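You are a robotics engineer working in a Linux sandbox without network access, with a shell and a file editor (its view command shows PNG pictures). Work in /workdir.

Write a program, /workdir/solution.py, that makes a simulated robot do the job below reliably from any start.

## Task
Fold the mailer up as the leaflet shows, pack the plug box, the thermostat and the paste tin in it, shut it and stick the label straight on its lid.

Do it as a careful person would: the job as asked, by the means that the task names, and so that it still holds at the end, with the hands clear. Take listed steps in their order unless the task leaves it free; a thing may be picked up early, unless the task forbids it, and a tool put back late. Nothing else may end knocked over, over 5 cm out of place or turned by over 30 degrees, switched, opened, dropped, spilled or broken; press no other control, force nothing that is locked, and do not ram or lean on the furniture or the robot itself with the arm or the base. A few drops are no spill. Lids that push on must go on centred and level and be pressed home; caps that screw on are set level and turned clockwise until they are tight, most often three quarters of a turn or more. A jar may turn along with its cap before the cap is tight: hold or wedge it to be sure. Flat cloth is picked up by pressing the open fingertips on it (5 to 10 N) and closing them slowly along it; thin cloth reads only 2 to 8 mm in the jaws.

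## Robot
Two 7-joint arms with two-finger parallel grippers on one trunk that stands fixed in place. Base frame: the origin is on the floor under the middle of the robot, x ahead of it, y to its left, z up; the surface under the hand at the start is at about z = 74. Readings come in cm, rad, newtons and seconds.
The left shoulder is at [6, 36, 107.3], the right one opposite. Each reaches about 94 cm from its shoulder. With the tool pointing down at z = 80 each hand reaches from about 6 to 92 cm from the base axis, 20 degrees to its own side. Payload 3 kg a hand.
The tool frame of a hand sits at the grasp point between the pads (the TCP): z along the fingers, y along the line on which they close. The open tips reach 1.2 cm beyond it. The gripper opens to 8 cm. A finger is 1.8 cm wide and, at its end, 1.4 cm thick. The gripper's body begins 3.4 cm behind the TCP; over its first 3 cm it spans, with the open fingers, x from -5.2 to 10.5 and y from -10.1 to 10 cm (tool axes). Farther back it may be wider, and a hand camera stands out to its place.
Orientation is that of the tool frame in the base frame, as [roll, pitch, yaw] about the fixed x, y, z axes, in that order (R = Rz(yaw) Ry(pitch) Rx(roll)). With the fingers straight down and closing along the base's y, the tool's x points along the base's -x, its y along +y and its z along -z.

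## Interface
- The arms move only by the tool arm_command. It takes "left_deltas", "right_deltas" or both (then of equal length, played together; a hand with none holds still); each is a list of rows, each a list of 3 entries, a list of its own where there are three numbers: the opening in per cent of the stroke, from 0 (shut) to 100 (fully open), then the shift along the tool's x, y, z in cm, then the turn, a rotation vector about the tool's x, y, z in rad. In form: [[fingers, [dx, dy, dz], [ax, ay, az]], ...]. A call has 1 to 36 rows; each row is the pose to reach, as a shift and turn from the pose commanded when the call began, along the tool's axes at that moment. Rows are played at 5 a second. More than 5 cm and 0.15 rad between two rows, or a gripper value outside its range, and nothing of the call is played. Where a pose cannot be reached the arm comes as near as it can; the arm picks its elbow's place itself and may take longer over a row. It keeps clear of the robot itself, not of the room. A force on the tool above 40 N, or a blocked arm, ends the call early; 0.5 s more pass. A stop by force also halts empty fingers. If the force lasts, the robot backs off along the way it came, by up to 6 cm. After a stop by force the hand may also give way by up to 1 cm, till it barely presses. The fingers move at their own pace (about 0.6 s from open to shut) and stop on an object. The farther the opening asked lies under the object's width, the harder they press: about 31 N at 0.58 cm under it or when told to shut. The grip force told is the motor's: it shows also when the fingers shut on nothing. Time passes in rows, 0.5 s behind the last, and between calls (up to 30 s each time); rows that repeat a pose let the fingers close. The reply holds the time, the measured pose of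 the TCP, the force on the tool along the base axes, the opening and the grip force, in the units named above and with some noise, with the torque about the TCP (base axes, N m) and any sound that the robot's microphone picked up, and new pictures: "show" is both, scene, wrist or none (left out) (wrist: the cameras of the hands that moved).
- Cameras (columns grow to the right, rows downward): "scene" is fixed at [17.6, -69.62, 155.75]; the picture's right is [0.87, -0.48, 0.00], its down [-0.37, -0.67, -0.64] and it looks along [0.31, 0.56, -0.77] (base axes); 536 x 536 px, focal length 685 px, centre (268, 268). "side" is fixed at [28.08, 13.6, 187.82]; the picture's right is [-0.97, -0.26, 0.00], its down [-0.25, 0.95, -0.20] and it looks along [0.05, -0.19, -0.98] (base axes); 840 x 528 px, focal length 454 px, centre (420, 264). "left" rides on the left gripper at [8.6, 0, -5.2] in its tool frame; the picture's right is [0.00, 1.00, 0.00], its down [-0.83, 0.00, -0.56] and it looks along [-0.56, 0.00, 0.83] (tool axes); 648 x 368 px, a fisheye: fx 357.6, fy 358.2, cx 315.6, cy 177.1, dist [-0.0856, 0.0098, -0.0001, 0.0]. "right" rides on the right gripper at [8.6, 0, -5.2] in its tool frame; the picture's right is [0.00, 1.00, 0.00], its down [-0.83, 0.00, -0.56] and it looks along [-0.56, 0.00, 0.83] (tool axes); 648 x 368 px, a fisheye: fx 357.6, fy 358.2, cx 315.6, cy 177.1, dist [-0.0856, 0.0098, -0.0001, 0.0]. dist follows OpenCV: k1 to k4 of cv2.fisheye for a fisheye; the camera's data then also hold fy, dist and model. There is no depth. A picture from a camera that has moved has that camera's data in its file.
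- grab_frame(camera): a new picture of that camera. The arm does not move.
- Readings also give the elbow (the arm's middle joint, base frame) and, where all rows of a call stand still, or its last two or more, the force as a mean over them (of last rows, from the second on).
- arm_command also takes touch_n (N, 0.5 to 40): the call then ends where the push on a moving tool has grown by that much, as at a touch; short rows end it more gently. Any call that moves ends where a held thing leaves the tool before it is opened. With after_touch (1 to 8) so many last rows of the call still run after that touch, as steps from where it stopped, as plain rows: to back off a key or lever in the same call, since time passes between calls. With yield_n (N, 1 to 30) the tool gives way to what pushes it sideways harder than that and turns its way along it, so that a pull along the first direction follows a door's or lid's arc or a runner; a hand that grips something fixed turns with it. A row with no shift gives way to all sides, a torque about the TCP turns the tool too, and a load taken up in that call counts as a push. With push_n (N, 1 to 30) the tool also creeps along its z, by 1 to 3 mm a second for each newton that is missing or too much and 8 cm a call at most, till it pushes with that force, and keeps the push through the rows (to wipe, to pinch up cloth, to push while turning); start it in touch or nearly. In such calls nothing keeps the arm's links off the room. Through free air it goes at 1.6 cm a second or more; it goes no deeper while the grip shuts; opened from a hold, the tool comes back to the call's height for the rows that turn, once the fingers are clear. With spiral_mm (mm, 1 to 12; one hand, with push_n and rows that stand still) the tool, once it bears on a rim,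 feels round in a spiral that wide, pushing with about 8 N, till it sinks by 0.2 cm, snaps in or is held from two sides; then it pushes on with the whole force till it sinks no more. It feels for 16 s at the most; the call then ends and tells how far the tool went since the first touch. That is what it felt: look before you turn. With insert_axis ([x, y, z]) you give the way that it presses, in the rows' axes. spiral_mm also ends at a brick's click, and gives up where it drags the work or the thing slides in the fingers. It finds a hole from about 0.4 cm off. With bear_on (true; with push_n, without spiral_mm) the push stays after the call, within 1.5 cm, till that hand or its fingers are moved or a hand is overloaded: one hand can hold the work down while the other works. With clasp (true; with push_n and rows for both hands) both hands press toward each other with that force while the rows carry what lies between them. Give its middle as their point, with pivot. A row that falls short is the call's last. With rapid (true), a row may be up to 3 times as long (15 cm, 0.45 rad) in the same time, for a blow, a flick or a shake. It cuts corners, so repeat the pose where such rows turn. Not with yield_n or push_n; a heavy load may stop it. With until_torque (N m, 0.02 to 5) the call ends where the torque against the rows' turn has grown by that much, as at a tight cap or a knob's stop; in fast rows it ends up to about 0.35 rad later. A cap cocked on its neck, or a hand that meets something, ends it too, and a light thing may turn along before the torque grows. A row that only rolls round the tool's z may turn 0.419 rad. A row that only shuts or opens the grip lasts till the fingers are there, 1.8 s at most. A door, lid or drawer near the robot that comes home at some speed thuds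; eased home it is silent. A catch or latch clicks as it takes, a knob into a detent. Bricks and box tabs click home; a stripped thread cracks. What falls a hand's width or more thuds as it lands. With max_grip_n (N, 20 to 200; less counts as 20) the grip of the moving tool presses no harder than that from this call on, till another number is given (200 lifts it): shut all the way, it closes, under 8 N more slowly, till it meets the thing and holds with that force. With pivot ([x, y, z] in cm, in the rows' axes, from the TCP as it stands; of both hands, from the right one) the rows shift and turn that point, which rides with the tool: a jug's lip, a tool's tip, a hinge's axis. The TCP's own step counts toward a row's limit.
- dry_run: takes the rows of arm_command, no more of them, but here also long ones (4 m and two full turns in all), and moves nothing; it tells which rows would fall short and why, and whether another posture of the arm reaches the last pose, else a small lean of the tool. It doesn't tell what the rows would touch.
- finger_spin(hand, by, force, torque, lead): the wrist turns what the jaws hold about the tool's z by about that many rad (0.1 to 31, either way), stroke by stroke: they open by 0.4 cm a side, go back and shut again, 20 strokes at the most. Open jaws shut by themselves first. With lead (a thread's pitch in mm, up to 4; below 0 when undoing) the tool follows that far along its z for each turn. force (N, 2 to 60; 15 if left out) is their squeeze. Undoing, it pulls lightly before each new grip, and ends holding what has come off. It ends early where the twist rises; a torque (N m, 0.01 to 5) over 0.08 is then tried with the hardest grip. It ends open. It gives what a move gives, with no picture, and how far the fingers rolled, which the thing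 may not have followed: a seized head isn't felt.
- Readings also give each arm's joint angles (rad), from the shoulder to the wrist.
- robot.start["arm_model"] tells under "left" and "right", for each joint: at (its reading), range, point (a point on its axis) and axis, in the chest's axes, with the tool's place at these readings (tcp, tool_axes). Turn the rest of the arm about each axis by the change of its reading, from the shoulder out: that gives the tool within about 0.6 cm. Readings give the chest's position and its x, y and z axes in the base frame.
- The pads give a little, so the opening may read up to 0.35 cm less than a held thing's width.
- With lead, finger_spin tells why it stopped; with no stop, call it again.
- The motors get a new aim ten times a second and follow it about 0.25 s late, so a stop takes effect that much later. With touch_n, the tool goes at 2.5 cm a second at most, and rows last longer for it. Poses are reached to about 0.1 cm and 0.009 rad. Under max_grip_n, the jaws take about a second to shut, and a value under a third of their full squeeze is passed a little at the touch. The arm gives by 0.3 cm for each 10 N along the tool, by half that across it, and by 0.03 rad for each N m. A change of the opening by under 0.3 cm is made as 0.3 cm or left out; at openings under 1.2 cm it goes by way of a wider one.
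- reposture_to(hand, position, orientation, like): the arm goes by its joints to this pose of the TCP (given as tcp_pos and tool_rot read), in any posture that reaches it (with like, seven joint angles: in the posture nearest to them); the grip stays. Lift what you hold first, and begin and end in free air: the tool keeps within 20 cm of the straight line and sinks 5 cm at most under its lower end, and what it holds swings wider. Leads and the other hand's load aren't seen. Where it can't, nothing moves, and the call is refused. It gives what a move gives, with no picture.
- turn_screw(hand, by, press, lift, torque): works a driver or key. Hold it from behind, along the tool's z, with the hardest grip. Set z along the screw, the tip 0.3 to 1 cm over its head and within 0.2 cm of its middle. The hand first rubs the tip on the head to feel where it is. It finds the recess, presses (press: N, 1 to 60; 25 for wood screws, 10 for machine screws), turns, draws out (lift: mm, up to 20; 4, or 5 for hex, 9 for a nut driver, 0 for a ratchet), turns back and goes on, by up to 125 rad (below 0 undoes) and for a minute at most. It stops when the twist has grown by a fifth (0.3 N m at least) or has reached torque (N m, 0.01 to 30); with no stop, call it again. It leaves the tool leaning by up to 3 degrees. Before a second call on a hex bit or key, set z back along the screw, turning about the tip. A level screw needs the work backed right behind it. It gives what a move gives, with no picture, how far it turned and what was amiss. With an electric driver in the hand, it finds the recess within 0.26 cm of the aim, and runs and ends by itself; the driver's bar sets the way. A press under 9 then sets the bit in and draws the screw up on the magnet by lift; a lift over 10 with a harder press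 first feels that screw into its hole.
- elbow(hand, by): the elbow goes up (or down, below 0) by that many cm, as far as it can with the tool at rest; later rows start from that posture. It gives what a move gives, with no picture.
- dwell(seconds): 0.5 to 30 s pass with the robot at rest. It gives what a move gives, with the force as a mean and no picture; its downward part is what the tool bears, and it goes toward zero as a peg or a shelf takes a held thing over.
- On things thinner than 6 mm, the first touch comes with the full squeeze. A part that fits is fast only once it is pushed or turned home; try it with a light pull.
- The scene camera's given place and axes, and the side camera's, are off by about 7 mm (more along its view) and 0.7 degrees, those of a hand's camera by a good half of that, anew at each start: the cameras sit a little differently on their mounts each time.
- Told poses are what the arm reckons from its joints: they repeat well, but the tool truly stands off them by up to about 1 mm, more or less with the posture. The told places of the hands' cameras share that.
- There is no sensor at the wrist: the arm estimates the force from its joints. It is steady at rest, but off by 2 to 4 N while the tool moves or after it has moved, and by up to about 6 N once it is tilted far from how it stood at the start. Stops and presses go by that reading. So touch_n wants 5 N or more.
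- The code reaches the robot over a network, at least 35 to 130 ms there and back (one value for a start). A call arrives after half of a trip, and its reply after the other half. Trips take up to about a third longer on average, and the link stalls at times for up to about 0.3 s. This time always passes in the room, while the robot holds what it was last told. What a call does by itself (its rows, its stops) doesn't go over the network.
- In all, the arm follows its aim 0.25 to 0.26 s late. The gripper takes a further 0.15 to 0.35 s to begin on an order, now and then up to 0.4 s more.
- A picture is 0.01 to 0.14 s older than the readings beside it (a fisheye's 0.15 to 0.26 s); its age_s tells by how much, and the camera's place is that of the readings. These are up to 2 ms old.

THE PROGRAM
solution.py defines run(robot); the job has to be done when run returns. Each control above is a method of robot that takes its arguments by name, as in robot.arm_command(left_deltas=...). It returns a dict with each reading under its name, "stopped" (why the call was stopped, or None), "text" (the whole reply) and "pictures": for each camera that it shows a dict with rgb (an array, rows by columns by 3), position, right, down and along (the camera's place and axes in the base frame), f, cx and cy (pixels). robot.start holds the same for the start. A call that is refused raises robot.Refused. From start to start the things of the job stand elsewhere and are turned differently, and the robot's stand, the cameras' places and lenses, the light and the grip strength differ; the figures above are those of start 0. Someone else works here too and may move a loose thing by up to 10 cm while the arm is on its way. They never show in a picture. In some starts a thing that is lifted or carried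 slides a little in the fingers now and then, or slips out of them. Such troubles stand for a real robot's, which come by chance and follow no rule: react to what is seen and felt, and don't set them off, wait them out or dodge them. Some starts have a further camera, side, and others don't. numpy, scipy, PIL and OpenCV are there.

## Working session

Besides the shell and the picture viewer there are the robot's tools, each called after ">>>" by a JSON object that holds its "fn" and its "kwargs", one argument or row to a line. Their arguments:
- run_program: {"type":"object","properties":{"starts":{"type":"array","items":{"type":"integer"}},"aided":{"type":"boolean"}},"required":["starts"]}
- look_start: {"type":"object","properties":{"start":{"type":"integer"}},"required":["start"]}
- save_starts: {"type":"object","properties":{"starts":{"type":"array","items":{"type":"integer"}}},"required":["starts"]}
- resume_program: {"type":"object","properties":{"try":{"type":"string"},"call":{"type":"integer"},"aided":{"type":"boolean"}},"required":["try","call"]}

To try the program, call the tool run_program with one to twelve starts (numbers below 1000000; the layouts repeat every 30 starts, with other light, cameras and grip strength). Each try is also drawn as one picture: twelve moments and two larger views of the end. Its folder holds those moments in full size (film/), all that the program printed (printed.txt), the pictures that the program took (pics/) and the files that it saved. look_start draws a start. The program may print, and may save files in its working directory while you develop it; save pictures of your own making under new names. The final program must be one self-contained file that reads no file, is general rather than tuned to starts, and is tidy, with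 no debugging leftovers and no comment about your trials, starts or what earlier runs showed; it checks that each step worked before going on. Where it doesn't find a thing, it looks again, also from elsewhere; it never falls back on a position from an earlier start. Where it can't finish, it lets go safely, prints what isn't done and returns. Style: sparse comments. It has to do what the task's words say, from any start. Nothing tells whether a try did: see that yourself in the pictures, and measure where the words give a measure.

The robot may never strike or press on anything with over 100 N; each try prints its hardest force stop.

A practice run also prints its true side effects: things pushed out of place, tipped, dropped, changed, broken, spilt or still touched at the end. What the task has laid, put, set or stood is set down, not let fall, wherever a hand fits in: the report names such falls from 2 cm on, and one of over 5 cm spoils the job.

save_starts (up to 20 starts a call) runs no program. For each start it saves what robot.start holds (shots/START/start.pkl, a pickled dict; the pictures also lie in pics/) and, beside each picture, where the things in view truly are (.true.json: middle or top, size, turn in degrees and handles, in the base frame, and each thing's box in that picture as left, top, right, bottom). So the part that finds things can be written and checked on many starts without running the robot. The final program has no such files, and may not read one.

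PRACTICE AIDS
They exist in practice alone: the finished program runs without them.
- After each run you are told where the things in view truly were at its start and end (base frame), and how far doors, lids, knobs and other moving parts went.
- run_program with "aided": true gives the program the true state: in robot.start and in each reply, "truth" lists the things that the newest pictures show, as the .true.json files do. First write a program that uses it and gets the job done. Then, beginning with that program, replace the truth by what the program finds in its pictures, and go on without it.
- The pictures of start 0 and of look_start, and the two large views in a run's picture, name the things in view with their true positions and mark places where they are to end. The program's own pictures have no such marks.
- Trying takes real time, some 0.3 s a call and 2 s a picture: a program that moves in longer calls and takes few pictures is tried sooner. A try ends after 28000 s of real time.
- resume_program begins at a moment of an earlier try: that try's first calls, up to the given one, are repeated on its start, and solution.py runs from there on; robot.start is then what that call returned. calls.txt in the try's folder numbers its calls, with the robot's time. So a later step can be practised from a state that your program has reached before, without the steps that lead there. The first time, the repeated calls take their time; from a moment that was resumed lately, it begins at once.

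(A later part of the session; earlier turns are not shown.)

>>> {"fn": "run_program", "kwargs": {
  "starts": [87,88,89,90,91,92,93,94,95,96,107,110],
  "aided": true
}}

```text
start 87: the program ran to its end; ended at 1291 s after 706 calls; force stops 3, the hardest at 40 N; side effects: none; picture: runs/123_start87/film.png
truly, at the start (base frame, cm): mailer middle [50.6, -0.6, 74.1], turned -138.0 degrees; plug box middle [53.0, 48.3, 74.9], turned -113.0 degrees; mailer inside top [50.8, -0.9, 74.3], turned -138.0 degrees; thermostat middle [44.2, 35.4, 76.2], turned 171.0 degrees; paste tin middle [70.0, 37.2, 75.2], turned 47.0 degrees; label middle [43.2, -37.1, 81.5], turned -97.0 degrees; mailer left lid wing middle [71.0, -7.4, 74.1], turned to 0.0 degrees (shut 90.0, open 0.0); mailer lid middle [63.1, -14.5, 74.1], turned to -0.0 degrees (shut 90.0, open 0.0); mailer tuck flap middle [69.0, -21.1, 74.1], turned to -0.0 degrees (shut 90.0, open 0.0); mailer left back ear middle [65.5, 0.3, 74.1], turned to 0.0 degrees (shut 90.0, open 0.0); mailer back wall middle [56.9, -7.6, 74.1], turned to -0.0 degrees (shut 90.0, open 0.0); mailer right lid wing middle [55.2, -21.7, 74.1], turned to 0.0 degrees (shut 90.0, open 0.0); mailer right back ear middle [48.1, -15.4, 74.1], turned to 0.0 degrees (shut 90.0, open 0.0); mailer left outer wall middle [59.9, 7.8, 74.1], turned to 0.0 degrees (shut 90.0, open 0.0); mailer left front ear middle [53.1, 14.1, 74.1], turned to -0.0 degrees (shut 90.0, open 0.0); mailer left wall top middle [62.6, 10.2, 74.1], turned to 0.0 degrees (shut 90.0, open 0.0)
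truly, at the end (base frame, cm): label middle [51.9, 4.4, 80.6], turned -90.0 degrees; label feeder middle [45.7, -37.5, 77.7], turned -97.0 degrees; mailer left wall top middle [51.8, 15.6, 80.7], turned to 88.9 degrees (shut 90.0, open 0.0); mailer left outer wall middle [51.8, 15.9, 77.4], turned to 89.6 degrees (shut 90.0, open 0.0); mailer left lid wing middle [51.9, 14.8, 78.0], turned to 89.1 degrees (shut 90.0, open 0.0); mailer left inner wall middle [51.8, 15.2, 77.5], turned to 90.4 degrees (shut 90.0, open 0.0)
truly, parts that move: mailer left lid wing turns from 90 (shut) to 0 (open) degrees: 0 at the start, -0.1 to 149.5 on the way, 89.1 at the end; mailer lid turns from 90 (shut) to 0 (open) degrees: -0 at the start, -27 to 91.5 on the way, 91.5 at the end; mailer tuck flap turns from 90 (shut) to 0 (open) degrees: -0 at the start, -0.1 to 120.8 on the way, 88.2 at the end; mailer left back ear turns from 90 (shut) to 0 (open) degrees: 0 at the start, 0 to 140.2 on the way, 89.5 at the end; mailer back wall turns from 90 (shut) to 0 (open) degrees: -0 at the start, -0 to 91.2 on the way, 90.7 at the end; mailer right lid wing turns from 90 (shut) to 0 (open) degrees: 0 at the start, 0 to 148.7 on the way, 89.1 at the end; mailer right back ear turns from 90 (shut) to 0 (open) degrees: 0 at the start, -0.1 to 139 on the way, 89.6 at the end; mailer left outer wall turns from 90 (shut) to 0 (open) degrees: 0 at the start, 0 to 90.4 on the way, 89.6 at the end

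start 88: the program ran to its end; ended at 1362 s after 757 calls; force stops 3, the hardest at 40 N; side effects: none; picture: runs/123_start88/film.png
truly, at the start (base frame, cm): mailer middle [59.2, 15.3, 74.1], turned 70.0 degrees; plug box middle [47.9, 47.5, 74.9], turned -156.0 degrees; mailer inside top [58.8, 15.4, 74.3], turned 70.0 degrees; thermostat middle [76.7, 50.6, 76.2], turned -78.0 degrees; paste tin middle [59.9, 51.6, 75.2], turned -61.0 degrees; label middle [66.5, -18.1, 81.5], turned -73.0 degrees; mailer right lid wing middle [45.3, 31.7, 74.1], turned to 0.0 degrees (shut 90.0, open 0.0); mailer right back ear middle [54.5, 29.5, 74.1], turned to 0.0 degrees (shut 90.0, open 0.0); mailer right inner wall middle [66.0, 33.8, 74.1], turned to 0.0 degrees (shut 90.0, open 0.0); mailer right wall top middle [64.8, 30.4, 74.1], turned to 0.0 degrees (shut 90.0, open 0.0); mailer lid middle [41.7, 21.7, 74.1], turned to -0.0 degrees (shut 90.0, open 0.0); mailer right outer wall middle [63.5, 27.1, 74.1], turned to 0.0 degrees (shut 90.0, open 0.0); mailer tuck flap middle [33.3, 24.8, 74.1], turned to -0.0 degrees (shut 90.0, open 0.0); mailer back wall middle [50.3, 18.5, 74.1], turned to -0.0 degrees (shut 90.0, open 0.0); mailer left inner wall middle [52.3, -3.2, 74.1], turned to 0.0 degrees (shut 90.0, open 0.0); mailer left wall top middle [53.6, 0.1, 74.1], turned to 0.0 degrees (shut 90.0, open 0.0)
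truly, at the end (base frame, cm): label middle [52.3, 15.9, 80.6], turned -88.0 degrees; mailer left wall top middle [51.9, 26.6, 80.7], turned to 88.6 degrees (shut 90.0, open 0.0); mailer left lid wing middle [52.0, 25.8, 78.0], turned to 89.1 degrees (shut 90.0, open 0.0); mailer left outer wall middle [51.9, 26.9, 77.4], turned to 89.6 degrees (shut 90.0, open 0.0); mailer left inner wall middle [51.9, 26.2, 77.5], turned to 90.8 degrees (shut 90.0, open 0.0); mailer lid middle [52.2, 17.6, 80.4], turned to 91.5 degrees (shut 90.0, open 0.0); mailer front wall middle [46.0, 17.4, 77.4], turned to 89.5 degrees (shut 90.0, open 0.0); mailer tuck flap middle [46.3, 17.4, 77.3], turned to 88.1 degrees (shut 90.0, open 0.0); mailer back wall middle [58.3, 17.7, 77.4], turned to 90.4 degrees (shut 90.0, open 0.0)
truly, parts that move: mailer right lid wing turns from 90 (shut) to 0 (open) degrees: 0 at the start, 0 to 150 on the way, 89.1 at the end; mailer right back ear turns from 90 (shut) to 0 (open) degrees: 0 at the start, 0 to 140.1 on the way, 89.8 at the end; mailer right inner wall turns from 90 (shut) to 0 (open) degrees: 0 at the start, 0 to 105.8 on the way, 88.9 at the end; mailer right wall top turns from 90 (shut) to 0 (open) degrees: 0 at the start, 0 to 97.9 on the way, 90.5 at the end; mailer lid turns from 90 (shut) to 0 (open) degrees: -0 at the start, -30.5 to 91.5 on the way, 91.5 at the end; mailer right outer wall turns from 90 (shut) to 0 (open) degrees: 0 at the start, -0.1 to 90.4 on the way, 89.6 at the end; mailer tuck flap turns from 90 (shut) to 0 (open) degrees: -0 at the start, -0.1 to 119.9 on the way, 88.1 at the end; mailer back wall turns from 90 (shut) to 0 (open) degrees: -0 at the start, -0 to 91.2 on the way, 90.4 at the end

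start 89: the program ran to its end; ended at 1245 s after 697 calls; force stops 1, the hardest at 40 N; side effects: none; picture: runs/123_start89/film.png
truly, at the start (base frame, cm): mailer middle [50.0, 12.4, 74.1], turned -78.0 degrees; plug box middle [49.0, 54.1, 74.9], turned -129.0 degrees; mailer inside top [50.4, 12.5, 74.3], turned -78.0 degrees; thermostat middle [64.3, 46.3, 76.2], turned 93.0 degrees; paste tin middle [65.4, 38.0, 75.2], turned 115.0 degrees; label middle [69.4, -13.7, 81.5], turned -125.0 degrees; mailer right wall top middle [53.5, -3.4, 74.1], turned to 0.0 degrees (shut 90.0, open 0.0); mailer right outer wall middle [52.7, 0.1, 74.1], turned to 0.0 degrees (shut 90.0, open 0.0); mailer right inner wall middle [54.2, -6.9, 74.1], turned to 0.0 degrees (shut 90.0, open 0.0); mailer right back ear middle [61.6, 2.9, 74.1], turned to 0.0 degrees (shut 90.0, open 0.0); mailer right front ear middle [43.4, -1.1, 74.1], turned to -0.0 degrees (shut 90.0, open 0.0); label feeder middle [71.5, -15.2, 77.7], turned -125.0 degrees; mailer right lid wing middle [70.6, 6.0, 74.1], turned to 0.0 degrees (shut 90.0, open 0.0); mailer back wall middle [59.2, 14.4, 74.1], turned to -0.0 degrees (shut 90.0, open 0.0); mailer front wall middle [40.8, 10.4, 74.1], turned to 0.0 degrees (shut 90.0, open 0.0); mailer left inner wall middle [45.8, 31.6, 74.1], turned to 0.0 degrees (shut 90.0, open 0.0)
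truly, at the end (base frame, cm): label middle [52.5, 20.7, 80.6], turned -92.0 degrees; mailer left wall top middle [52.7, 31.7, 80.6], turned to 91.2 degrees (shut 90.0, open 0.0); mailer left lid wing middle [52.8, 31.0, 78.0], turned to 89.1 degrees (shut 90.0, open 0.0); mailer left outer wall middle [52.7, 32.1, 77.4], turned to 89.6 degrees (shut 90.0, open 0.0); mailer left inner wall middle [52.7, 31.4, 77.4], turned to 88.2 degrees (shut 90.0, open 0.0); mailer lid middle [52.5, 22.7, 80.4], turned to 91.5 degrees (shut 90.0, open 0.0); mailer front wall middle [46.3, 22.9, 77.4], turned to 89.6 degrees (shut 90.0, open 0.0); mailer back wall middle [58.5, 22.5, 77.4], turned to 90.7 degrees (shut 90.0, open 0.0); mailer right wall top middle [52.1, 13.7, 80.6], turned to 91.0 degrees (shut 90.0, open 0.0); mailer right lid wing middle [52.2, 14.5, 78.0], turned to 89.1 degrees (shut 90.0, open 0.0); mailer right inner wall middle [52.1, 14.1, 77.4], turned to 88.4 degrees (shut 90.0, open 0.0); mailer right outer wall middle [52.1, 13.4, 77.4], turned to 89.6 degrees (shut 90.0, open 0.0)
truly, parts that move: mailer right wall top turns from 90 (shut) to 0 (open) degrees: 0 at the start, 0 to 97.3 on the way, 91 at the end; mailer right outer wall turns from 90 (shut) to 0 (open) degrees: 0 at the start, 0 to 90.4 on the way, 89.6 at the end; mailer right inner wall turns from 90 (shut) to 0 (open) degrees: 0 at the start, 0 to 100.4 on the way, 88.4 at the end; mailer right back ear turns from 90 (shut) to 0 (open) degrees: 0 at the start, 0 to 141.7 on the way, 89.5 at the end; mailer right front ear turns from 90 (shut) to 0 (open) degrees: -0 at the start, -0 to 144.6 on the way, 89.5 at the end; mailer right lid wing turns from 90 (shut) to 0 (open)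 degrees: 0 at the start, -0.1 to 147.1 on the way, 89.1 at the end; mailer back wall turns from 90 (shut) to 0 (open) degrees: -0 at the start, -0 to 91.2 on the way, 90.7 at the end; mailer front wall turns from 90 (shut) to 0 (open) degrees: 0 at the start, 0 to 133.8 on the way, 89.6 at the end

start 90: the program ran to its end; ended at 1441 s after 755 calls; force stops 1, the hardest at 40 N; side effects: none; picture: runs/123_start90/film.png
truly, at the start (base frame, cm): mailer middle [50.2, -6.7, 74.1], turned 32.0 degrees; plug box middle [36.8, 36.4, 74.9], turned -70.0 degrees; mailer inside top [50.0, -6.3, 74.3], turned 32.0 degrees; thermostat middle [53.7, 36.0, 76.2], turned 71.0 degrees; paste tin middle [61.8, 37.8, 75.2], turned -117.0 degrees; label middle [39.9, -37.1, 81.5], turned -61.0 degrees; mailer back wall middle [45.2, 1.3, 74.1], turned to -0.0 degrees (shut 90.0, open 0.0); mailer front wall middle [55.2, -14.6, 74.1], turned to 0.0 degrees (shut 90.0, open 0.0); mailer left outer wall middle [39.5, -13.3, 74.1], turned to 0.0 degrees (shut 90.0, open 0.0); mailer left back ear middle [35.3, -5.0, 74.1], turned to 0.0 degrees (shut 90.0, open 0.0); mailer left front ear middle [45.1, -20.7, 74.1], turned to -0.0 degrees (shut 90.0, open 0.0); mailer left wall top middle [36.5, -15.2, 74.1], turned to 0.0 degrees (shut 90.0, open 0.0); mailer right outer wall middle [60.9, 0.0, 74.1], turned to 0.0 degrees (shut 90.0, open 0.0); mailer tuck flap middle [35.6, 16.7, 74.1], turned to -0.0 degrees (shut 90.0, open 0.0); mailer right back ear middle [55.2, 7.4, 74.1], turned to 0.0 degrees (shut 90.0, open 0.0); mailer right front ear middle [65.1, -8.3, 74.1], turned to -0.0 degrees (shut 90.0, open 0.0)
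truly, at the end (base frame, cm): label middle [44.7, 10.0, 80.6], turned -89.0 degrees; label feeder middle [42.2, -35.8, 77.7], turned -61.0 degrees; mailer left wall top middle [45.1, 20.9, 80.7], turned to 90.1 degrees (shut 90.0, open 0.0); mailer left outer wall middle [45.1, 21.2, 77.4], turned to 89.6 degrees (shut 90.0, open 0.0); mailer left lid wing middle [45.2, 20.1, 78.0], turned to 89.1 degrees (shut 90.0, open 0.0); mailer left inner wall middle [45.1, 20.5, 77.4], turned to 89.2 degrees (shut 90.0, open 0.0); mailer lid middle [45.3, 11.8, 80.4], turned to 91.5 degrees (shut 90.0, open 0.0); mailer front wall middle [39.1, 11.8, 77.4], turned to 89.5 degrees (shut 90.0, open 0.0); mailer back wall middle [51.3, 11.9, 77.4], turned to 90.7 degrees (shut 90.0, open 0.0)
truly, parts that move: mailer back wall turns from 90 (shut) to 0 (open) degrees: -0 at the start, -0.1 to 91.2 on the way, 90.7 at the end; mailer front wall turns from 90 (shut) to 0 (open) degrees: 0 at the start, 0 to 136.6 on the way, 89.5 at the end; mailer left outer wall turns from 90 (shut) to 0 (open) degrees: 0 at the start, 0 to 90.4 on the way, 89.6 at the end; mailer left back ear turns from 90 (shut) to 0 (open) degrees: 0 at the start, 0 to 136.5 on the way, 90 at the end; mailer left front ear turns from 90 (shut) to 0 (open) degrees: -0 at the start, -4 to 142.4 on the way, 89.5 at the end; mailer left wall top turns from 90 (shut) to 0 (open) degrees: 0 at the start, 0 to 98.1 on the way, 90.1 at the end; mailer right outer wall turns from 90 (shut) to 0 (open) degrees: 0 at the start, 0 to 90.4 on the way, 89.6 at the end; mailer tuck flap turns from 90 (shut) to 0 (open) degrees: -0 at the start, -0.6 to 120.6 on the way, 88.1 at the end

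start 91: the program ran to its end; ended at 1254 s after 686 calls; force stops 1, the hardest at 40 N; side effects: none; picture: runs/123_start91/film.png
truly, at the start (base frame, cm): mailer middle [48.1, 6.6, 74.1], turned -126.0 degrees; plug box middle [42.7, 36.2, 74.9], turned -67.0 degrees; mailer inside top [48.4, 6.3, 74.3], turned -126.0 degrees; thermostat middle [59.2, 41.5, 76.2], turned -114.0 degrees; paste tin middle [65.4, 30.3, 75.2], turned -70.0 degrees; label middle [48.5, -37.0, 81.5], turned -78.0 degrees; mailer right back ear middle [48.8, -8.4, 74.1], turned to 0.0 degrees (shut 90.0, open 0.0); mailer right lid wing middle [57.1, -13.0, 74.1], turned to 0.0 degrees (shut 90.0, open 0.0); mailer right outer wall middle [40.8, -3.7, 74.1], turned to 0.0 degrees (shut 90.0, open 0.0); mailer back wall middle [55.8, 1.1, 74.1], turned to -0.0 degrees (shut 90.0, open 0.0); mailer right wall top middle [38.7, -6.6, 74.1], turned to 0.0 degrees (shut 90.0, open 0.0); mailer lid middle [63.3, -4.3, 74.1], turned to -0.0 degrees (shut 90.0, open 0.0); mailer right inner wall middle [36.6, -9.4, 74.1], turned to 0.0 degrees (shut 90.0, open 0.0); mailer tuck flap middle [70.5, -9.5, 74.1], turned to -0.0 degrees (shut 90.0, open 0.0); label feeder middle [51.0, -36.5, 77.7], turned -78.0 degrees; mailer right front ear middle [33.7, 2.5, 74.1], turned to -0.0 degrees (shut 90.0, open 0.0)
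truly, at the end (base frame, cm): mailer middle [51.6, 9.2, 74.1], turned -91.0 degrees; label middle [52.0, 7.3, 80.6], turned -91.0 degrees; label feeder middle [51.0, -36.5, 77.7], turned -78.0 degrees; mailer left wall top middle [51.8, 18.2, 80.7], turned to 88.9 degrees (shut 90.0, open 0.0); mailer left outer wall middle [51.8, 18.5, 77.4], turned to 89.6 degrees (shut 90.0, open 0.0); mailer left lid wing middle [51.9, 17.4, 78.0], turned to 89.1 degrees (shut 90.0, open 0.0); mailer left inner wall middle [51.8, 17.8, 77.5], turned to 90.4 degrees (shut 90.0, open 0.0); mailer lid middle [51.7, 9.2, 80.4], turned to 91.5 degrees (shut 90.0, open 0.0)
truly, parts that move: mailer right back ear turns from 90 (shut) to 0 (open) degrees: 0 at the start, 0 to 140.2 on the way, 89.5 at the end; mailer right lid wing turns from 90 (shut) to 0 (open) degrees: 0 at the start, -0.2 to 151 on the way, 89.3 at the end; mailer right outer wall turns from 90 (shut) to 0 (open) degrees: 0 at the start, 0 to 90.4 on the way, 89.6 at the end; mailer back wall turns from 90 (shut) to 0 (open) degrees: -0 at the start, -0 to 91.2 on the way, 90.4 at the end; mailer right wall top turns from 90 (shut) to 0 (open) degrees: 0 at the start, 0 to 97.3 on the way, 90.9 at the end; mailer lid turns from 90 (shut) to 0 (open) degrees: -0 at the start, -30 to 91.5 on the way, 91.5 at the end; mailer right inner wall turns from 90 (shut) to 0 (open) degrees: 0 at the start, 0 to 100.1 on the way, 88.5 at the end; mailer tuck flap turns from 90 (shut) to 0 (open) degrees: -0 at the start, -0 to 124 on the way, 88.1 at the end

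start 92: the program ran to its end; ended at 1393 s after 792 calls; force stops 1, the hardest at 40 N; side effects: none; picture: runs/123_start92/film.png
truly, at the start (base frame, cm): mailer middle [62.6, 11.7, 74.1], turned 85.0 degrees; plug box middle [47.5, 53.0, 74.9], turned -22.0 degrees; mailer inside top [62.2, 11.7, 74.3], turned 85.0 degrees; thermostat middle [52.0, 32.0, 76.2], turned -85.0 degrees; paste tin middle [42.0, 33.6, 75.2], turned -35.0 degrees; label middle [47.5, -23.5, 81.5], turned -109.0 degrees; mailer left back ear middle [52.4, 0.7, 74.1], turned to 0.0 degrees (shut 90.0, open 0.0); mailer left lid wing middle [43.1, 2.6, 74.1], turned to 0.0 degrees (shut 90.0, open 0.0); mailer left wall top middle [61.3, -4.5, 74.1], turned to 0.0 degrees (shut 90.0, open 0.0); mailer right lid wing middle [44.8, 23.8, 74.1], turned to 0.0 degrees (shut 90.0, open 0.0); mailer left inner wall middle [61.0, -8.0, 74.1], turned to 0.0 degrees (shut 90.0, open 0.0); mailer left outer wall middle [61.6, -0.9, 74.1], turned to 0.0 degrees (shut 90.0, open 0.0); mailer right back ear middle [54.3, 24.1, 74.1], turned to 0.0 degrees (shut 90.0, open 0.0); mailer right inner wall middle [64.2, 31.3, 74.1], turned to 0.0 degrees (shut 90.0, open 0.0); label feeder middle [49.9, -24.4, 77.7], turned -109.0 degrees; mailer back wall middle [53.2, 12.4, 74.1], turned to -0.0 degrees (shut 90.0, open 0.0)
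truly, at the end (base frame, cm): label middle [50.4, 20.7, 80.6], turned -92.0 degrees; mailer left wall top middle [50.5, 31.5, 80.6], turned to 91.3 degrees (shut 90.0, open 0.0); mailer left lid wing middle [50.6, 30.7, 78.0], turned to 89.1 degrees (shut 90.0, open 0.0); mailer left outer wall middle [50.5, 31.9, 77.4], turned to 89.6 degrees (shut 90.0, open 0.0); mailer left inner wall middle [50.5, 31.2, 77.4], turned to 88.1 degrees (shut 90.0, open 0.0); mailer lid middle [50.2, 22.5, 80.4], turned to 91.5 degrees (shut 90.0, open 0.0); label feeder middle [49.9, -24.4, 77.7], turned -109.0 degrees; mailer front wall middle [44.0, 22.7, 77.4], turned to 89.5 degrees (shut 90.0, open 0.0); mailer tuck flap middle [44.3, 22.7, 77.3], turned to 88.1 degrees (shut 90.0, open 0.0); mailer back wall middle [56.3, 22.3, 77.4], turned to 90.7 degrees (shut 90.0, open 0.0); mailer right wall top middle [49.8, 13.5, 80.6], turned to 90.4 degrees (shut 90.0, open 0.0); mailer right lid wing middle [49.9, 14.3, 78.0], turned to 89.1 degrees (shut 90.0, open 0.0); mailer right inner wall middle [49.8, 13.9, 77.4], turned to 88.9 degrees (shut 90.0, open 0.0); mailer right outer wall middle [49.8, 13.2, 77.4], turned to 89.6 degrees (shut 90.0, open 0.0)
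truly, parts that move: mailer left back ear turns from 90 (shut) to 0 (open) degrees: 0 at the start, 0 to 136.9 on the way, 89.9 at the end; mailer left lid wing turns from 90 (shut) to 0 (open) degrees: 0 at the start, 0 to 148.9 on the way, 89.1 at the end; mailer left wall top turns from 90 (shut) to 0 (open) degrees: 0 at the start, 0 to 97.8 on the way, 91.3 at the end; mailer right lid wing turns from 90 (shut) to 0 (open) degrees: 0 at the start, -0.1 to 150 on the way, 89.1 at the end; mailer left inner wall turns from 90 (shut) to 0 (open) degrees: 0 at the start, 0 to 100.5 on the way, 88.1 at the end; mailer left outer wall turns from 90 (shut) to 0 (open) degrees: 0 at the start, 0 to 90.4 on the way, 89.6 at the end; mailer right back ear turns from 90 (shut) to 0 (open) degrees: 0 at the start, 0 to 139.9 on the way, 89.6 at the end; mailer right inner wall turns from 90 (shut) to 0 (open) degrees: 0 at the start, 0 to 103.2 on the way, 88.9 at the end

start 93: the program ran to its end; ended at 1442 s after 761 calls; force stops 4, the hardest at 40 N; side effects: none; picture: runs/123_start93/film.png
truly, at the start (base frame, cm): mailer middle [52.7, 0.6, 74.1], turned 9.0 degrees; plug box middle [54.4, 43.4, 74.9], turned -24.0 degrees; mailer inside top [52.7, 1.0, 74.3], turned 9.0 degrees; thermostat middle [61.4, 26.4, 76.2], turned 38.0 degrees; paste tin middle [41.7, 37.3, 75.2], turned -172.0 degrees; label middle [47.3, -29.1, 81.5], turned -81.0 degrees; mailer left front ear middle [42.5, -10.3, 74.1], turned to -0.0 degrees (shut 90.0, open 0.0); mailer front wall middle [54.2, -8.6, 74.1], turned to 0.0 degrees (shut 90.0, open 0.0); mailer tuck flap middle [48.5, 27.8, 74.2], turned to -0.0 degrees (shut 90.0, open 0.0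); mailer left outer wall middle [40.3, -1.3, 74.1], turned to 0.0 degrees (shut 90.0, open 0.0); mailer left wall top middle [36.7, -1.8, 74.1], turned to 0.0 degrees (shut 90.0, open 0.0); mailer left inner wall middle [33.2, -2.4, 74.1], turned to 0.0 degrees (shut 90.0, open 0.0); label feeder middle [49.9, -28.6, 77.7], turned -81.0 degrees; mailer left back ear middle [39.7, 8.0, 74.1], turned to 0.0 degrees (shut 90.0, open 0.0); mailer back wall middle [51.3, 10.0, 74.1], turned to 0.0 degrees (shut 90.0, open 0.0); mailer right front ear middle [65.8, -6.7, 74.1], turned to -0.0 degrees (shut 90.0, open 0.0)
truly, at the end (base frame, cm): label middle [45.9, 14.5, 80.6], turned -89.0 degrees; mailer left wall top middle [45.3, 25.5, 80.7], turned to 89.8 degrees (shut 90.0, open 0.0); label feeder middle [49.8, -28.6, 77.7], turned -81.0 degrees; mailer left outer wall middle [45.3, 25.9, 77.4], turned to 89.6 degrees (shut 90.0, open 0.0); mailer left lid wing middle [45.4, 24.7, 78.0], turned to 89.1 degrees (shut 90.0, open 0.0); mailer left inner wall middle [45.3, 25.1, 77.5], turned to 89.6 degrees (shut 90.0, open 0.0); mailer lid middle [45.6, 16.5, 80.4], turned to 91.5 degrees (shut 90.0, open 0.0); mailer front wall middle [39.4, 16.3, 77.4], turned to 89.5 degrees (shut 90.0, open 0.0); mailer tuck flap middle [39.7, 16.3, 77.3], turned to 88.1 degrees (shut 90.0, open 0.0); mailer back wall middle [51.7, 16.7, 77.4], turned to 90.6 degrees (shut 90.0, open 0.0); mailer right wall top middle [45.8, 7.5, 80.7], turned to 89.3 degrees (shut 90.0, open 0.0)
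truly, parts that move: mailer left front ear turns from 90 (shut) to 0 (open) degrees: -0 at the start, -1.5 to 142.1 on the way, 89.5 at the end; mailer front wall turns from 90 (shut) to 0 (open) degrees: 0 at the start, 0 to 135.1 on the way, 89.5 at the end; mailer tuck flap turns from 90 (shut) to 0 (open) degrees: -0 at the start, -0.8 to 119.6 on the way, 88.1 at the end; mailer left outer wall turns from 90 (shut) to 0 (open) degrees: 0 at the start, 0 to 90.4 on the way, 89.6 at the end; mailer left wall top turns from 90 (shut) to 0 (open) degrees: 0 at the start, 0 to 97.8 on the way, 89.8 at the end; mailer left inner wall turns from 90 (shut) to 0 (open) degrees: 0 at the start, 0 to 103.7 on the way, 89.6 at the end; mailer left back ear turns from 90 (shut) to 0 (open) degrees: 0 at the start, -0.1 to 138.2 on the way, 89.5 at the end; mailer back wall turns from 90 (shut) to 0 (open) degrees: 0 at the start, -0.1 to 91.2 on the way, 90.6 at the end

start 94: the program ran to its end; ended at 1305 s after 723 calls; force stops 1, the hardest at 40 N; side effects: none; picture: runs/123_start94/film.png
truly, at the start (base frame, cm): mailer middle [44.1, -4.6, 74.1], turned -106.0 degrees; plug box middle [44.7, 38.0, 74.9], turned 103.0 degrees; mailer inside top [44.5, -4.8, 74.3], turned -106.0 degrees; thermostat middle [64.5, 21.7, 76.2], turned 6.0 degrees; paste tin middle [64.5, 36.7, 75.2], turned 150.0 degrees; label middle [61.1, -30.7, 81.5], turned -75.0 degrees; mailer right lid wing middle [59.1, -20.1, 74.1], turned to 0.0 degrees (shut 90.0, open 0.0); mailer right back ear middle [49.7, -18.5, 74.1], turned to 0.0 degrees (shut 90.0, open 0.0); mailer lid middle [62.0, -9.9, 74.1], turned to -0.0 degrees (shut 90.0, open 0.0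); mailer back wall middle [53.2, -7.3, 74.1], turned to -0.0 degrees (shut 90.0, open 0.0); label feeder middle [63.6, -30.0, 77.7], turned -75.0 degrees; mailer tuck flap middle [70.5, -12.4, 74.1], turned to -0.0 degrees (shut 90.0, open 0.0); mailer right outer wall middle [40.6, -16.7, 74.1], turned to 0.0 degrees (shut 90.0, open 0.0); mailer right wall top middle [39.6, -20.2, 74.1], turned to 0.0 degrees (shut 90.0, open 0.0); mailer left lid wing middle [65.1, 0.3, 74.1], turned to 0.0 degrees (shut 90.0, open 0.0); mailer right inner wall middle [38.6, -23.6, 74.1], turned to 0.0 degrees (shut 90.0, open 0.0)
truly, at the end (base frame, cm): label middle [46.2, 4.0, 80.6], turned -88.0 degrees; mailer left wall top middle [46.1, 15.1, 80.7], turned to 89.2 degrees (shut 90.0, open 0.0); label feeder middle [63.6, -30.0, 77.7], turned -75.0 degrees; mailer left outer wall middle [46.1, 15.5, 77.4], turned to 89.6 degrees (shut 90.0, open 0.0); mailer left lid wing middle [46.3, 14.3, 78.0], turned to 89.1 degrees (shut 90.0, open 0.0); mailer left inner wall middle [46.2, 14.7, 77.5], turned to 90.1 degrees (shut 90.0, open 0.0)
truly, parts that move: mailer right lid wing turns from 90 (shut) to 0 (open) degrees: 0 at the start, 0 to 149.4 on the way, 89.1 at the end; mailer right back ear turns from 90 (shut) to 0 (open) degrees: 0 at the start, -0.1 to 139.9 on the way, 89.5 at the end; mailer lid turns from 90 (shut) to 0 (open) degrees: -0 at the start, -25.7 to 91.5 on the way, 91.5 at the end; mailer back wall turns from 90 (shut) to 0 (open) degrees: -0 at the start, -0 to 91.2 on the way, 90.7 at the end; mailer tuck flap turns from 90 (shut) to 0 (open) degrees: -0 at the start, -0.2 to 119.9 on the way, 88.1 at the end; mailer right outer wall turns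 from 90 (shut) to 0 (open) degrees: 0 at the start, 0 to 90.4 on the way, 89.6 at the end; mailer right wall top turns from 90 (shut) to 0 (open) degrees: 0 at the start, 0 to 97.8 on the way, 90.9 at the end; mailer left lid wing turns from 90 (shut) to 0 (open) degrees: 0 at the start, 0 to 148.3 on the way, 89.1 at the end

start 95: the program ran to its end; ended at 1191 s after 661 calls; force stops 0; side effects: none; picture: runs/123_start95/film.png
truly, at the start (base frame, cm): mailer middle [62.8, 1.8, 74.1], turned -36.0 degrees; plug box middle [55.6, 39.1, 74.9], turned -107.0 degrees; mailer inside top [63.0, 2.1, 74.3], turned -36.0 degrees; thermostat middle [76.9, 44.9, 76.2], turned 88.0 degrees; paste tin middle [66.9, 41.3, 75.2], turned 62.0 degrees; label middle [63.1, -24.0, 81.5], turned -103.0 degrees; mailer front wall middle [57.3, -5.8, 74.1], turned to 0.0 degrees (shut 90.0, open 0.0); label feeder middle [65.7, -24.5, 77.7], turned -103.0 degrees; mailer right front ear middle [66.8, -12.6, 74.1], turned to -0.0 degrees (shut 90.0, open 0.0); mailer left front ear middle [47.8, 1.2, 74.1], turned to -0.0 degrees (shut 90.0, open 0.0); mailer left lid wing middle [65.1, 23.2, 74.1], turned to 0.0 degrees (shut 90.0, open 0.0); mailer right outer wall middle [73.0, -5.6, 74.1], turned to 0.0 degrees (shut 90.0, open 0.0); mailer left outer wall middle [52.6, 9.2, 74.1], turned to 0.0 degrees (shut 90.0, open 0.0); mailer right wall top middle [75.9, -7.7, 74.1], turned to 0.0 degrees (shut 90.0, open 0.0); mailer left back ear middle [58.7, 16.2, 74.1], turned to 0.0 degrees (shut 90.0, open 0.0); mailer left wall top middle [49.7, 11.3, 74.1], turned to 0.0 degrees (shut 90.0, open 0.0)
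truly, at the end (base frame, cm): label middle [56.4, 18.4, 80.6], turned -90.0 degrees; mailer left wall top middle [56.1, 29.1, 80.6], turned to 90.9 degrees (shut 90.0, open 0.0); mailer left lid wing middle [56.2, 28.3, 78.0], turned to 89.1 degrees (shut 90.0, open 0.0); mailer left outer wall middle [56.1, 29.5, 77.4], turned to 89.6 degrees (shut 90.0, open 0.0); mailer left inner wall middle [56.1, 28.7, 77.4], turned to 88.4 degrees (shut 90.0, open 0.0); mailer lid middle [56.1, 20.1, 80.4], turned to 91.5 degrees (shut 90.0, open 0.0); mailer front wall middle [49.9, 20.1, 77.4], turned to 89.5 degrees (shut 90.0, open 0.0); label feeder middle [65.6, -24.5, 77.7], turned -102.0 degrees; mailer back wall middle [62.2, 20.1, 77.4], turned to 90.6 degrees (shut 90.0, open 0.0); mailer right wall top middle [56.0, 11.1, 80.6], turned to 90.8 degrees (shut 90.0, open 0.0)
truly, parts that move: mailer front wall turns from 90 (shut) to 0 (open) degrees: 0 at the start, 0 to 135.2 on the way, 89.5 at the end; mailer right front ear turns from 90 (shut) to 0 (open) degrees: -0 at the start, -1.8 to 142.4 on the way, 89.5 at the end; mailer left front ear turns from 90 (shut) to 0 (open) degrees: -0 at the start, -1.8 to 143.3 on the way, 89.5 at the end; mailer left lid wing turns from 90 (shut) to 0 (open) degrees: 0 at the start, 0 to 148.2 on the way, 89.1 at the end; mailer right outer wall turns from 90 (shut) to 0 (open) degrees: 0 at the start, -0.2 to 90.4 on the way, 89.6 at the end; mailer left outer wall turns from 90 (shut) to 0 (open) degrees: 0 at the start, 0 to 90.4 on the way, 89.6 at the end; mailer right wall top turns from 90 (shut) to 0 (open) degrees: 0 at the start, 0 to 97.6 on the way, 90.8 at the end; mailer left back ear turns from 90 (shut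) to 0 (open) degrees: 0 at the start, 0 to 140.5 on the way, 90 at the end

start 96: the program ran to its end; ended at 1230 s after 680 calls; force stops 3, the hardest at 40 N; side effects: none; picture: runs/123_start96/film.png
truly, at the start (base frame, cm): mailer middle [52.1, -1.3, 74.1], turned -69.0 degrees; plug box middle [51.3, 26.0, 74.9], turned 0.0 degrees; mailer inside top [52.5, -1.2, 74.3], turned -69.0 degrees; thermostat middle [57.8, 35.5, 76.2], turned 90.0 degrees; paste tin middle [71.4, 20.9, 75.2], turned 77.0 degrees; label middle [61.7, -37.2, 81.5], turned -96.0 degrees; mailer right front ear middle [47.6, -15.6, 74.1], turned to -0.0 degrees (shut 90.0, open 0.0); mailer right wall top middle [57.9, -16.4, 74.1], turned to 0.0 degrees (shut 90.0, open 0.0); mailer right inner wall middle [59.1, -19.7, 74.1], turned to 0.0 degrees (shut 90.0, open 0.0); mailer right outer wall middle [56.6, -13.1, 74.1], turned to 0.0 degrees (shut 90.0, open 0.0); mailer left inner wall middle [45.1, 17.1, 74.1], turned to 0.0 degrees (shut 90.0, open 0.0); mailer left wall top middle [46.3, 13.8, 74.1], turned to 0.0 degrees (shut 90.0, open 0.0); mailer left back ear middle [56.6, 13.0, 74.1], turned to 0.0 degrees (shut 90.0, open 0.0); label feeder middle [64.3, -37.5, 77.7], turned -96.0 degrees; mailer left outer wall middle [47.6, 10.5, 74.1], turned to 0.0 degrees (shut 90.0, open 0.0); mailer right back ear middle [64.9, -9.0, 74.1], turned to 0.0 degrees (shut 90.0, open 0.0)
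truly, at the end (base frame, cm): label middle [53.2, 4.4, 80.6], turned -91.0 degrees; label feeder middle [64.3, -37.5, 77.7], turned -96.0 degrees; mailer left wall top middle [53.3, 15.3, 80.7], turned to 89.3 degrees (shut 90.0, open 0.0); mailer left outer wall middle [53.3, 15.7, 77.4], turned to 89.6 degrees (shut 90.0, open 0.0); mailer left lid wing middle [53.4, 14.5, 78.0], turned to 89.1 degrees (shut 90.0, open 0.0); mailer left inner wall middle [53.3, 14.9, 77.5], turned to 90.0 degrees (shut 90.0, open 0.0)
truly, parts that move: mailer right front ear turns from 90 (shut) to 0 (open) degrees: -0 at the start, -2 to 143.4 on the way, 89.5 at the end; mailer right wall top turns from 90 (shut) to 0 (open) degrees: 0 at the start, 0 to 97.5 on the way, 89.1 at the end; mailer right inner wall turns from 90 (shut) to 0 (open) degrees: 0 at the start, 0 to 110.9 on the way, 90.2 at the end; mailer right outer wall turns from 90 (shut) to 0 (open) degrees: 0 at the start, -0.1 to 90.4 on the way, 89.6 at the end; mailer left inner wall turns from 90 (shut) to 0 (open) degrees: 0 at the start, 0 to 105.5 on the way, 90 at the end; mailer left wall top turns from 90 (shut) to 0 (open) degrees: 0 at the start, 0 to 97.8 on the way, 89.3 at the end; mailer left back ear turns from 90 (shut) to 0 (open) degrees: 0 at the start, 0 to 139.8 on the way, 89.5 at the end; mailer left outer wall turns from 90 (shut) to 0 (open) degrees: 0 at the start, 0 to 90.4 on the way, 89.6 at the end

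start 107: the program ran to its end; ended at 1536 s after 873 calls; force stops 1, the hardest at 40 N; side effects: none; picture: runs/123_start107/film.png
truly, at the start (base frame, cm): mailer middle [65.0, 17.1, 74.1], turned 114.0 degrees; plug box middle [40.6, 37.4, 74.9], turned 97.0 degrees; mailer inside top [64.6, 16.9, 74.3], turned 114.0 degrees; thermostat middle [53.7, 47.5, 76.2], turned -62.0 degrees; paste tin middle [72.3, 50.7, 75.2], turned 118.0 degrees; label middle [53.8, -18.9, 81.5], turned -99.0 degrees; mailer lid middle [48.0, 9.4, 74.1], turned to -0.0 degrees (shut 90.0, open 0.0); mailer left lid wing middle [52.3, -0.3, 74.1], turned to 0.0 degrees (shut 90.0, open 0.0); mailer tuck flap middle [39.9, 5.7, 74.1], turned to -0.0 degrees (shut 90.0, open 0.0); mailer right inner wall middle [56.8, 35.1, 74.1], turned to 0.0 degrees (shut 90.0, open 0.0); mailer back wall middle [56.4, 13.2, 74.1], turned to -0.0 degrees (shut 90.0, open 0.0); mailer left back ear middle [61.4, 2.6, 74.1], turned to 0.0 degrees (shut 90.0, open 0.0); mailer right wall top middle [58.3, 31.8, 74.1], turned to 0.0 degrees (shut 90.0, open 0.0); mailer right lid wing middle [43.6, 19.0, 74.1], turned to 0.0 degrees (shut 90.0, open 0.0); mailer right outer wall middle [59.8, 28.6, 74.1], turned to 0.0 degrees (shut 90.0, open 0.0); mailer right back ear middle [51.7, 24.0, 74.1], turned to 0.0 degrees (shut 90.0, open 0.0)
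truly, at the end (base frame, cm): label middle [50.4, 25.4, 80.6], turned -88.0 degrees; mailer left wall top middle [49.7, 36.2, 80.6], turned to 90.7 degrees (shut 90.0, open 0.0); mailer left lid wing middle [49.9, 35.4, 78.0], turned to 89.1 degrees (shut 90.0, open 0.0); mailer left outer wall middle [49.7, 36.5, 77.4], turned to 89.6 degrees (shut 90.0, open 0.0); mailer left inner wall middle [49.8, 35.8, 77.4], turned to 88.7 degrees (shut 90.0, open 0.0); mailer lid middle [50.2, 27.2, 80.4], turned to 91.5 degrees (shut 90.0, open 0.0); mailer front wall middle [43.9, 27.0, 77.4], turned to 89.5 degrees (shut 90.0, open 0.0); mailer tuck flap middle [44.2, 27.0, 77.3], turned to 88.1 degrees (shut 90.0, open 0.0); mailer back wall middle [56.2, 27.4, 77.4], turned to 90.4 degrees (shut 90.0, open 0.0); mailer right wall top middle [50.3, 18.1, 80.6], turned to 90.4 degrees (shut 90.0, open 0.0); mailer right lid wing middle [50.4, 18.9, 78.0], turned to 89.1 degrees (shut 90.0, open 0.0); mailer right inner wall middle [50.3, 18.5, 77.4], turned to 89.0 degrees (shut 90.0, open 0.0); mailer right outer wall middle [50.4, 17.8, 77.4], turned to 89.6 degrees (shut 90.0, open 0.0); label feeder middle [56.3, -19.3, 77.7], turned -99.0 degrees
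truly, parts that move: mailer lid turns from 90 (shut) to 0 (open) degrees: -0 at the start, -29.9 to 91.5 on the way, 91.5 at the end; mailer left lid wing turns from 90 (shut) to 0 (open) degrees: 0 at the start, 0 to 150.2 on the way, 89.1 at the end; mailer tuck flap turns from 90 (shut) to 0 (open) degrees: -0 at the start, -0.6 to 123.7 on the way, 88.1 at the end; mailer right inner wall turns from 90 (shut) to 0 (open) degrees: 0 at the start, 0 to 110.2 on the way, 89 at the end; mailer back wall turns from 90 (shut) to 0 (open) degrees: -0 at the start, -0 to 91.2 on the way, 90.4 at the end; mailer left back ear turns from 90 (shut) to 0 (open) degrees: 0 at the start, 0 to 139.2 on the way, 89.8 at the end; mailer right wall top turns from 90 (shut) to 0 (open) degrees: 0 at the start, 0 to 97.6 on the way, 90.4 at the end; mailer right lid wing turns from 90 (shut) to 0 (open) degrees: 0 at the start, -0.5 to 148 on the way, 89.1 at the end

start 110: the program ran to its end; ended at 1222 s after 678 calls; force stops 0; side effects: none; picture: runs/123_start110/film.png
truly, at the start (base frame, cm): mailer middle [53.3, -0.4, 74.1], turned -65.0 degrees; plug box middle [56.5, 40.7, 74.9], turned -70.0 degrees; mailer inside top [53.7, -0.2, 74.3], turned -65.0 degrees; thermostat middle [38.4, 20.6, 76.2], turned -67.0 degrees; paste tin middle [59.1, 29.5, 75.2], turned 144.0 degrees; label middle [51.2, -37.4, 81.5], turned -73.0 degrees; mailer right inner wall middle [61.5, -18.3, 74.1], turned to 0.0 degrees (shut 90.0, open 0.0); mailer right back ear middle [66.6, -7.2, 74.1], turned to 0.0 degrees (shut 90.0, open 0.0); mailer right wall top middle [60.1, -15.1, 74.1], turned to 0.0 degrees (shut 90.0, open 0.0); mailer right outer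 wall middle [58.6, -11.9, 74.1], turned to 0.0 degrees (shut 90.0, open 0.0); mailer right lid wing middle [74.8, -2.3, 74.1], turned to 0.0 degrees (shut 90.0, open 0.0); mailer right front ear middle [49.8, -15.0, 74.1], turned to -0.0 degrees (shut 90.0, open 0.0); mailer back wall middle [61.9, 3.5, 74.1], turned to -0.0 degrees (shut 90.0, open 0.0); mailer lid middle [70.3, 7.4, 74.1], turned to -0.0 degrees (shut 90.0, open 0.0); label feeder middle [53.6, -36.7, 77.7], turned -73.0 degrees; leaflet middle [98.6, -6.9, 87.3], turned -99.0 degrees
truly, at the end (base frame, cm): label middle [50.4, 6.4, 80.6], turned -89.0 degrees; label feeder middle [53.6, -36.7, 77.7], turned -73.0 degrees; mailer left wall top middle [50.2, 17.6, 80.6], turned to 90.7 degrees (shut 90.0, open 0.0); mailer left outer wall middle [50.2, 17.9, 77.4], turned to 89.6 degrees (shut 90.0, open 0.0); mailer left lid wing middle [50.3, 16.8, 78.0], turned to 89.1 degrees (shut 90.0, open 0.0); mailer left inner wall middle [50.2, 17.2, 77.4], turned to 88.7 degrees (shut 90.0, open 0.0); mailer lid middle [50.4, 8.6, 80.4], turned to 91.5 degrees (shut 90.0, open 0.0)
truly, parts that move: mailer right inner wall turns from 90 (shut) to 0 (open) degrees: 0 at the start, 0 to 99.8 on the way, 88.2 at the end; mailer right back ear turns from 90 (shut) to 0 (open) degrees: 0 at the start, 0 to 139.1 on the way, 89.6 at the end; mailer right wall top turns from 90 (shut) to 0 (open) degrees: 0 at the start, 0 to 98.1 on the way, 91.2 at the end; mailer right outer wall turns from 90 (shut) to 0 (open) degrees: 0 at the start, 0 to 90.4 on the way, 89.6 at the end; mailer right lid wing turns from 90 (shut) to 0 (open) degrees: 0 at the start, 0 to 149 on the way, 89.1 at the end; mailer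 right front ear turns from 90 (shut) to 0 (open) degrees: -0 at the start, -2.4 to 144.2 on the way, 89.5 at the end; mailer back wall turns from 90 (shut) to 0 (open) degrees: -0 at the start, -0 to 91.2 on the way, 90.7 at the end; mailer lid turns from 90 (shut) to 0 (open) degrees: -0 at the start, -29.9 to 91.5 on the way, 91.5 at the end
```

```bash
cd /workdir && grep -E "STOP|JOLT.*limit|>> (miss|item|pinch|block|blank|stuck)" runs/123*/trace.txt | cut -c1-200 | head -50; cat final
```

```text
runs/123_start107/trace.txt:JOLT stopped in row 32 (left hand): the force on the tool passed its limit at 40 N (the readings are from after the stop); the commanded pose is now the me take_up/lay_out/
runs/123_start107/trace.txt:STOP stopped in row 4 (left hand): the held thing left the tool; the commanded pose is now the measured o fill/pack/carry
runs/123_start107/trace.txt:>> item plug box moved [ 1.5  -0.57] score 0.68
runs/123_start107/trace.txt:STOP stopped in row 6 (left hand): the held thing left the tool; the commanded pose is now the measured o fill/pack/carry
runs/123_start107/trace.txt:>> stuck 0.70 [1.76 0.19] 0.1
runs/123_start110/trace.txt:>> stuck 0.72 [2.18 0.05] -1.0
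runs/123_start87/trace.txt:>> missed thermostat upright True
runs/123_start87/trace.txt:>> item thermostat moved [-3.18 -8.25] score 0.86
runs/123_start87/trace.txt:>> stuck 0.73 [ 1.82 -0.12] -4.4
runs/123_start88/trace.txt:JOLT stopped in row 2 (left hand): the force on the tool passed its limit at 40 N (the readings are from after the stop); the commanded pose is now the mea take_front/unhand
runs/123_start88/trace.txt:STOP stopped in row 5 (left hand): the held thing left the tool; the commanded pose is now the measured o fill/pack/carry
runs/123_start88/trace.txt:>> stuck 0.73 [1.61 0.07] 0.5
runs/123_start89/trace.txt:STOP stopped in row 5 (left hand): the held thing left the tool; the commanded pose is now the measured o run/fill/pack
runs/123_start89/trace.txt:>> stuck 0.81 [1.86 0.11] -0.4
runs/123_start90/trace.txt:JOLT stopped in row 15 (left hand): the force on the tool passed its limit at 40 N (the readings are from after the stop); the commanded pose is now the me take_up/lay_out/d
runs/123_start90/trace.txt:>> stuck 0.72 [ 1.68 -0.44] -0.9
runs/123_start91/trace.txt:>> stuck 0.76 [1.86 0.21] -1.1
runs/123_start92/trace.txt:>> stuck 0.77 [1.75 0.14] -0.2
runs/123_start93/trace.txt:JOLT stopped in row 36 (right hand): the force on the tool passed its limit at 40 N (the readings are from after the stop); the commanded pose is now the m take_up/lay_out/d
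runs/123_start93/trace.txt:JOLT stopped in row 12 (right hand): the force on the tool passed its limit at 40 N (the readings are from after the stop); the commanded pose is now the m take_up/lay_out/d
runs/123_start93/trace.txt:>> stuck 0.68 [1.76 0.21] -3.3
runs/123_start94/trace.txt:>> missed plug box upright True
runs/123_start94/trace.txt:>> item plug box moved [-5.05 -2.16] score 0.29
runs/123_start94/trace.txt:>> item plug box moved [-3.36  0.43] score 0.74
runs/123_start94/trace.txt:>> stuck 0.78 [ 1.92 -0.25] -1.6
runs/123_start95/trace.txt:>> stuck 0.79 [1.68 0.19] -1.6
runs/123_start96/trace.txt:>> stuck 0.85 [1.82 0.12] -0.4
#!/bin/bash
# the unaided, self-contained program
cd /workdir; cat src/[a-y]_*.py | grep -vE '^\s*self\.(note|tell)\(' > solution.py; python -c "import solution" && wc -l solution.py
```

```bash
cd /workdir && ./final; wc -l solution.py; grep -nE 'note\(|tell\(|truth|open\(|pickle' solution.py | head; python -c "import ast;ast.parse(open('solution.py').read())"; cp solution.py bak/solution_124.py; mkdir -p bak/src_123 && cp src/* bak/src_123/ 2>/dev/null; md5sum solution.py
```

```text
2034 solution.py
2034 solution.py
6924d569873476a5c493664ae768e217  solution.py
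```

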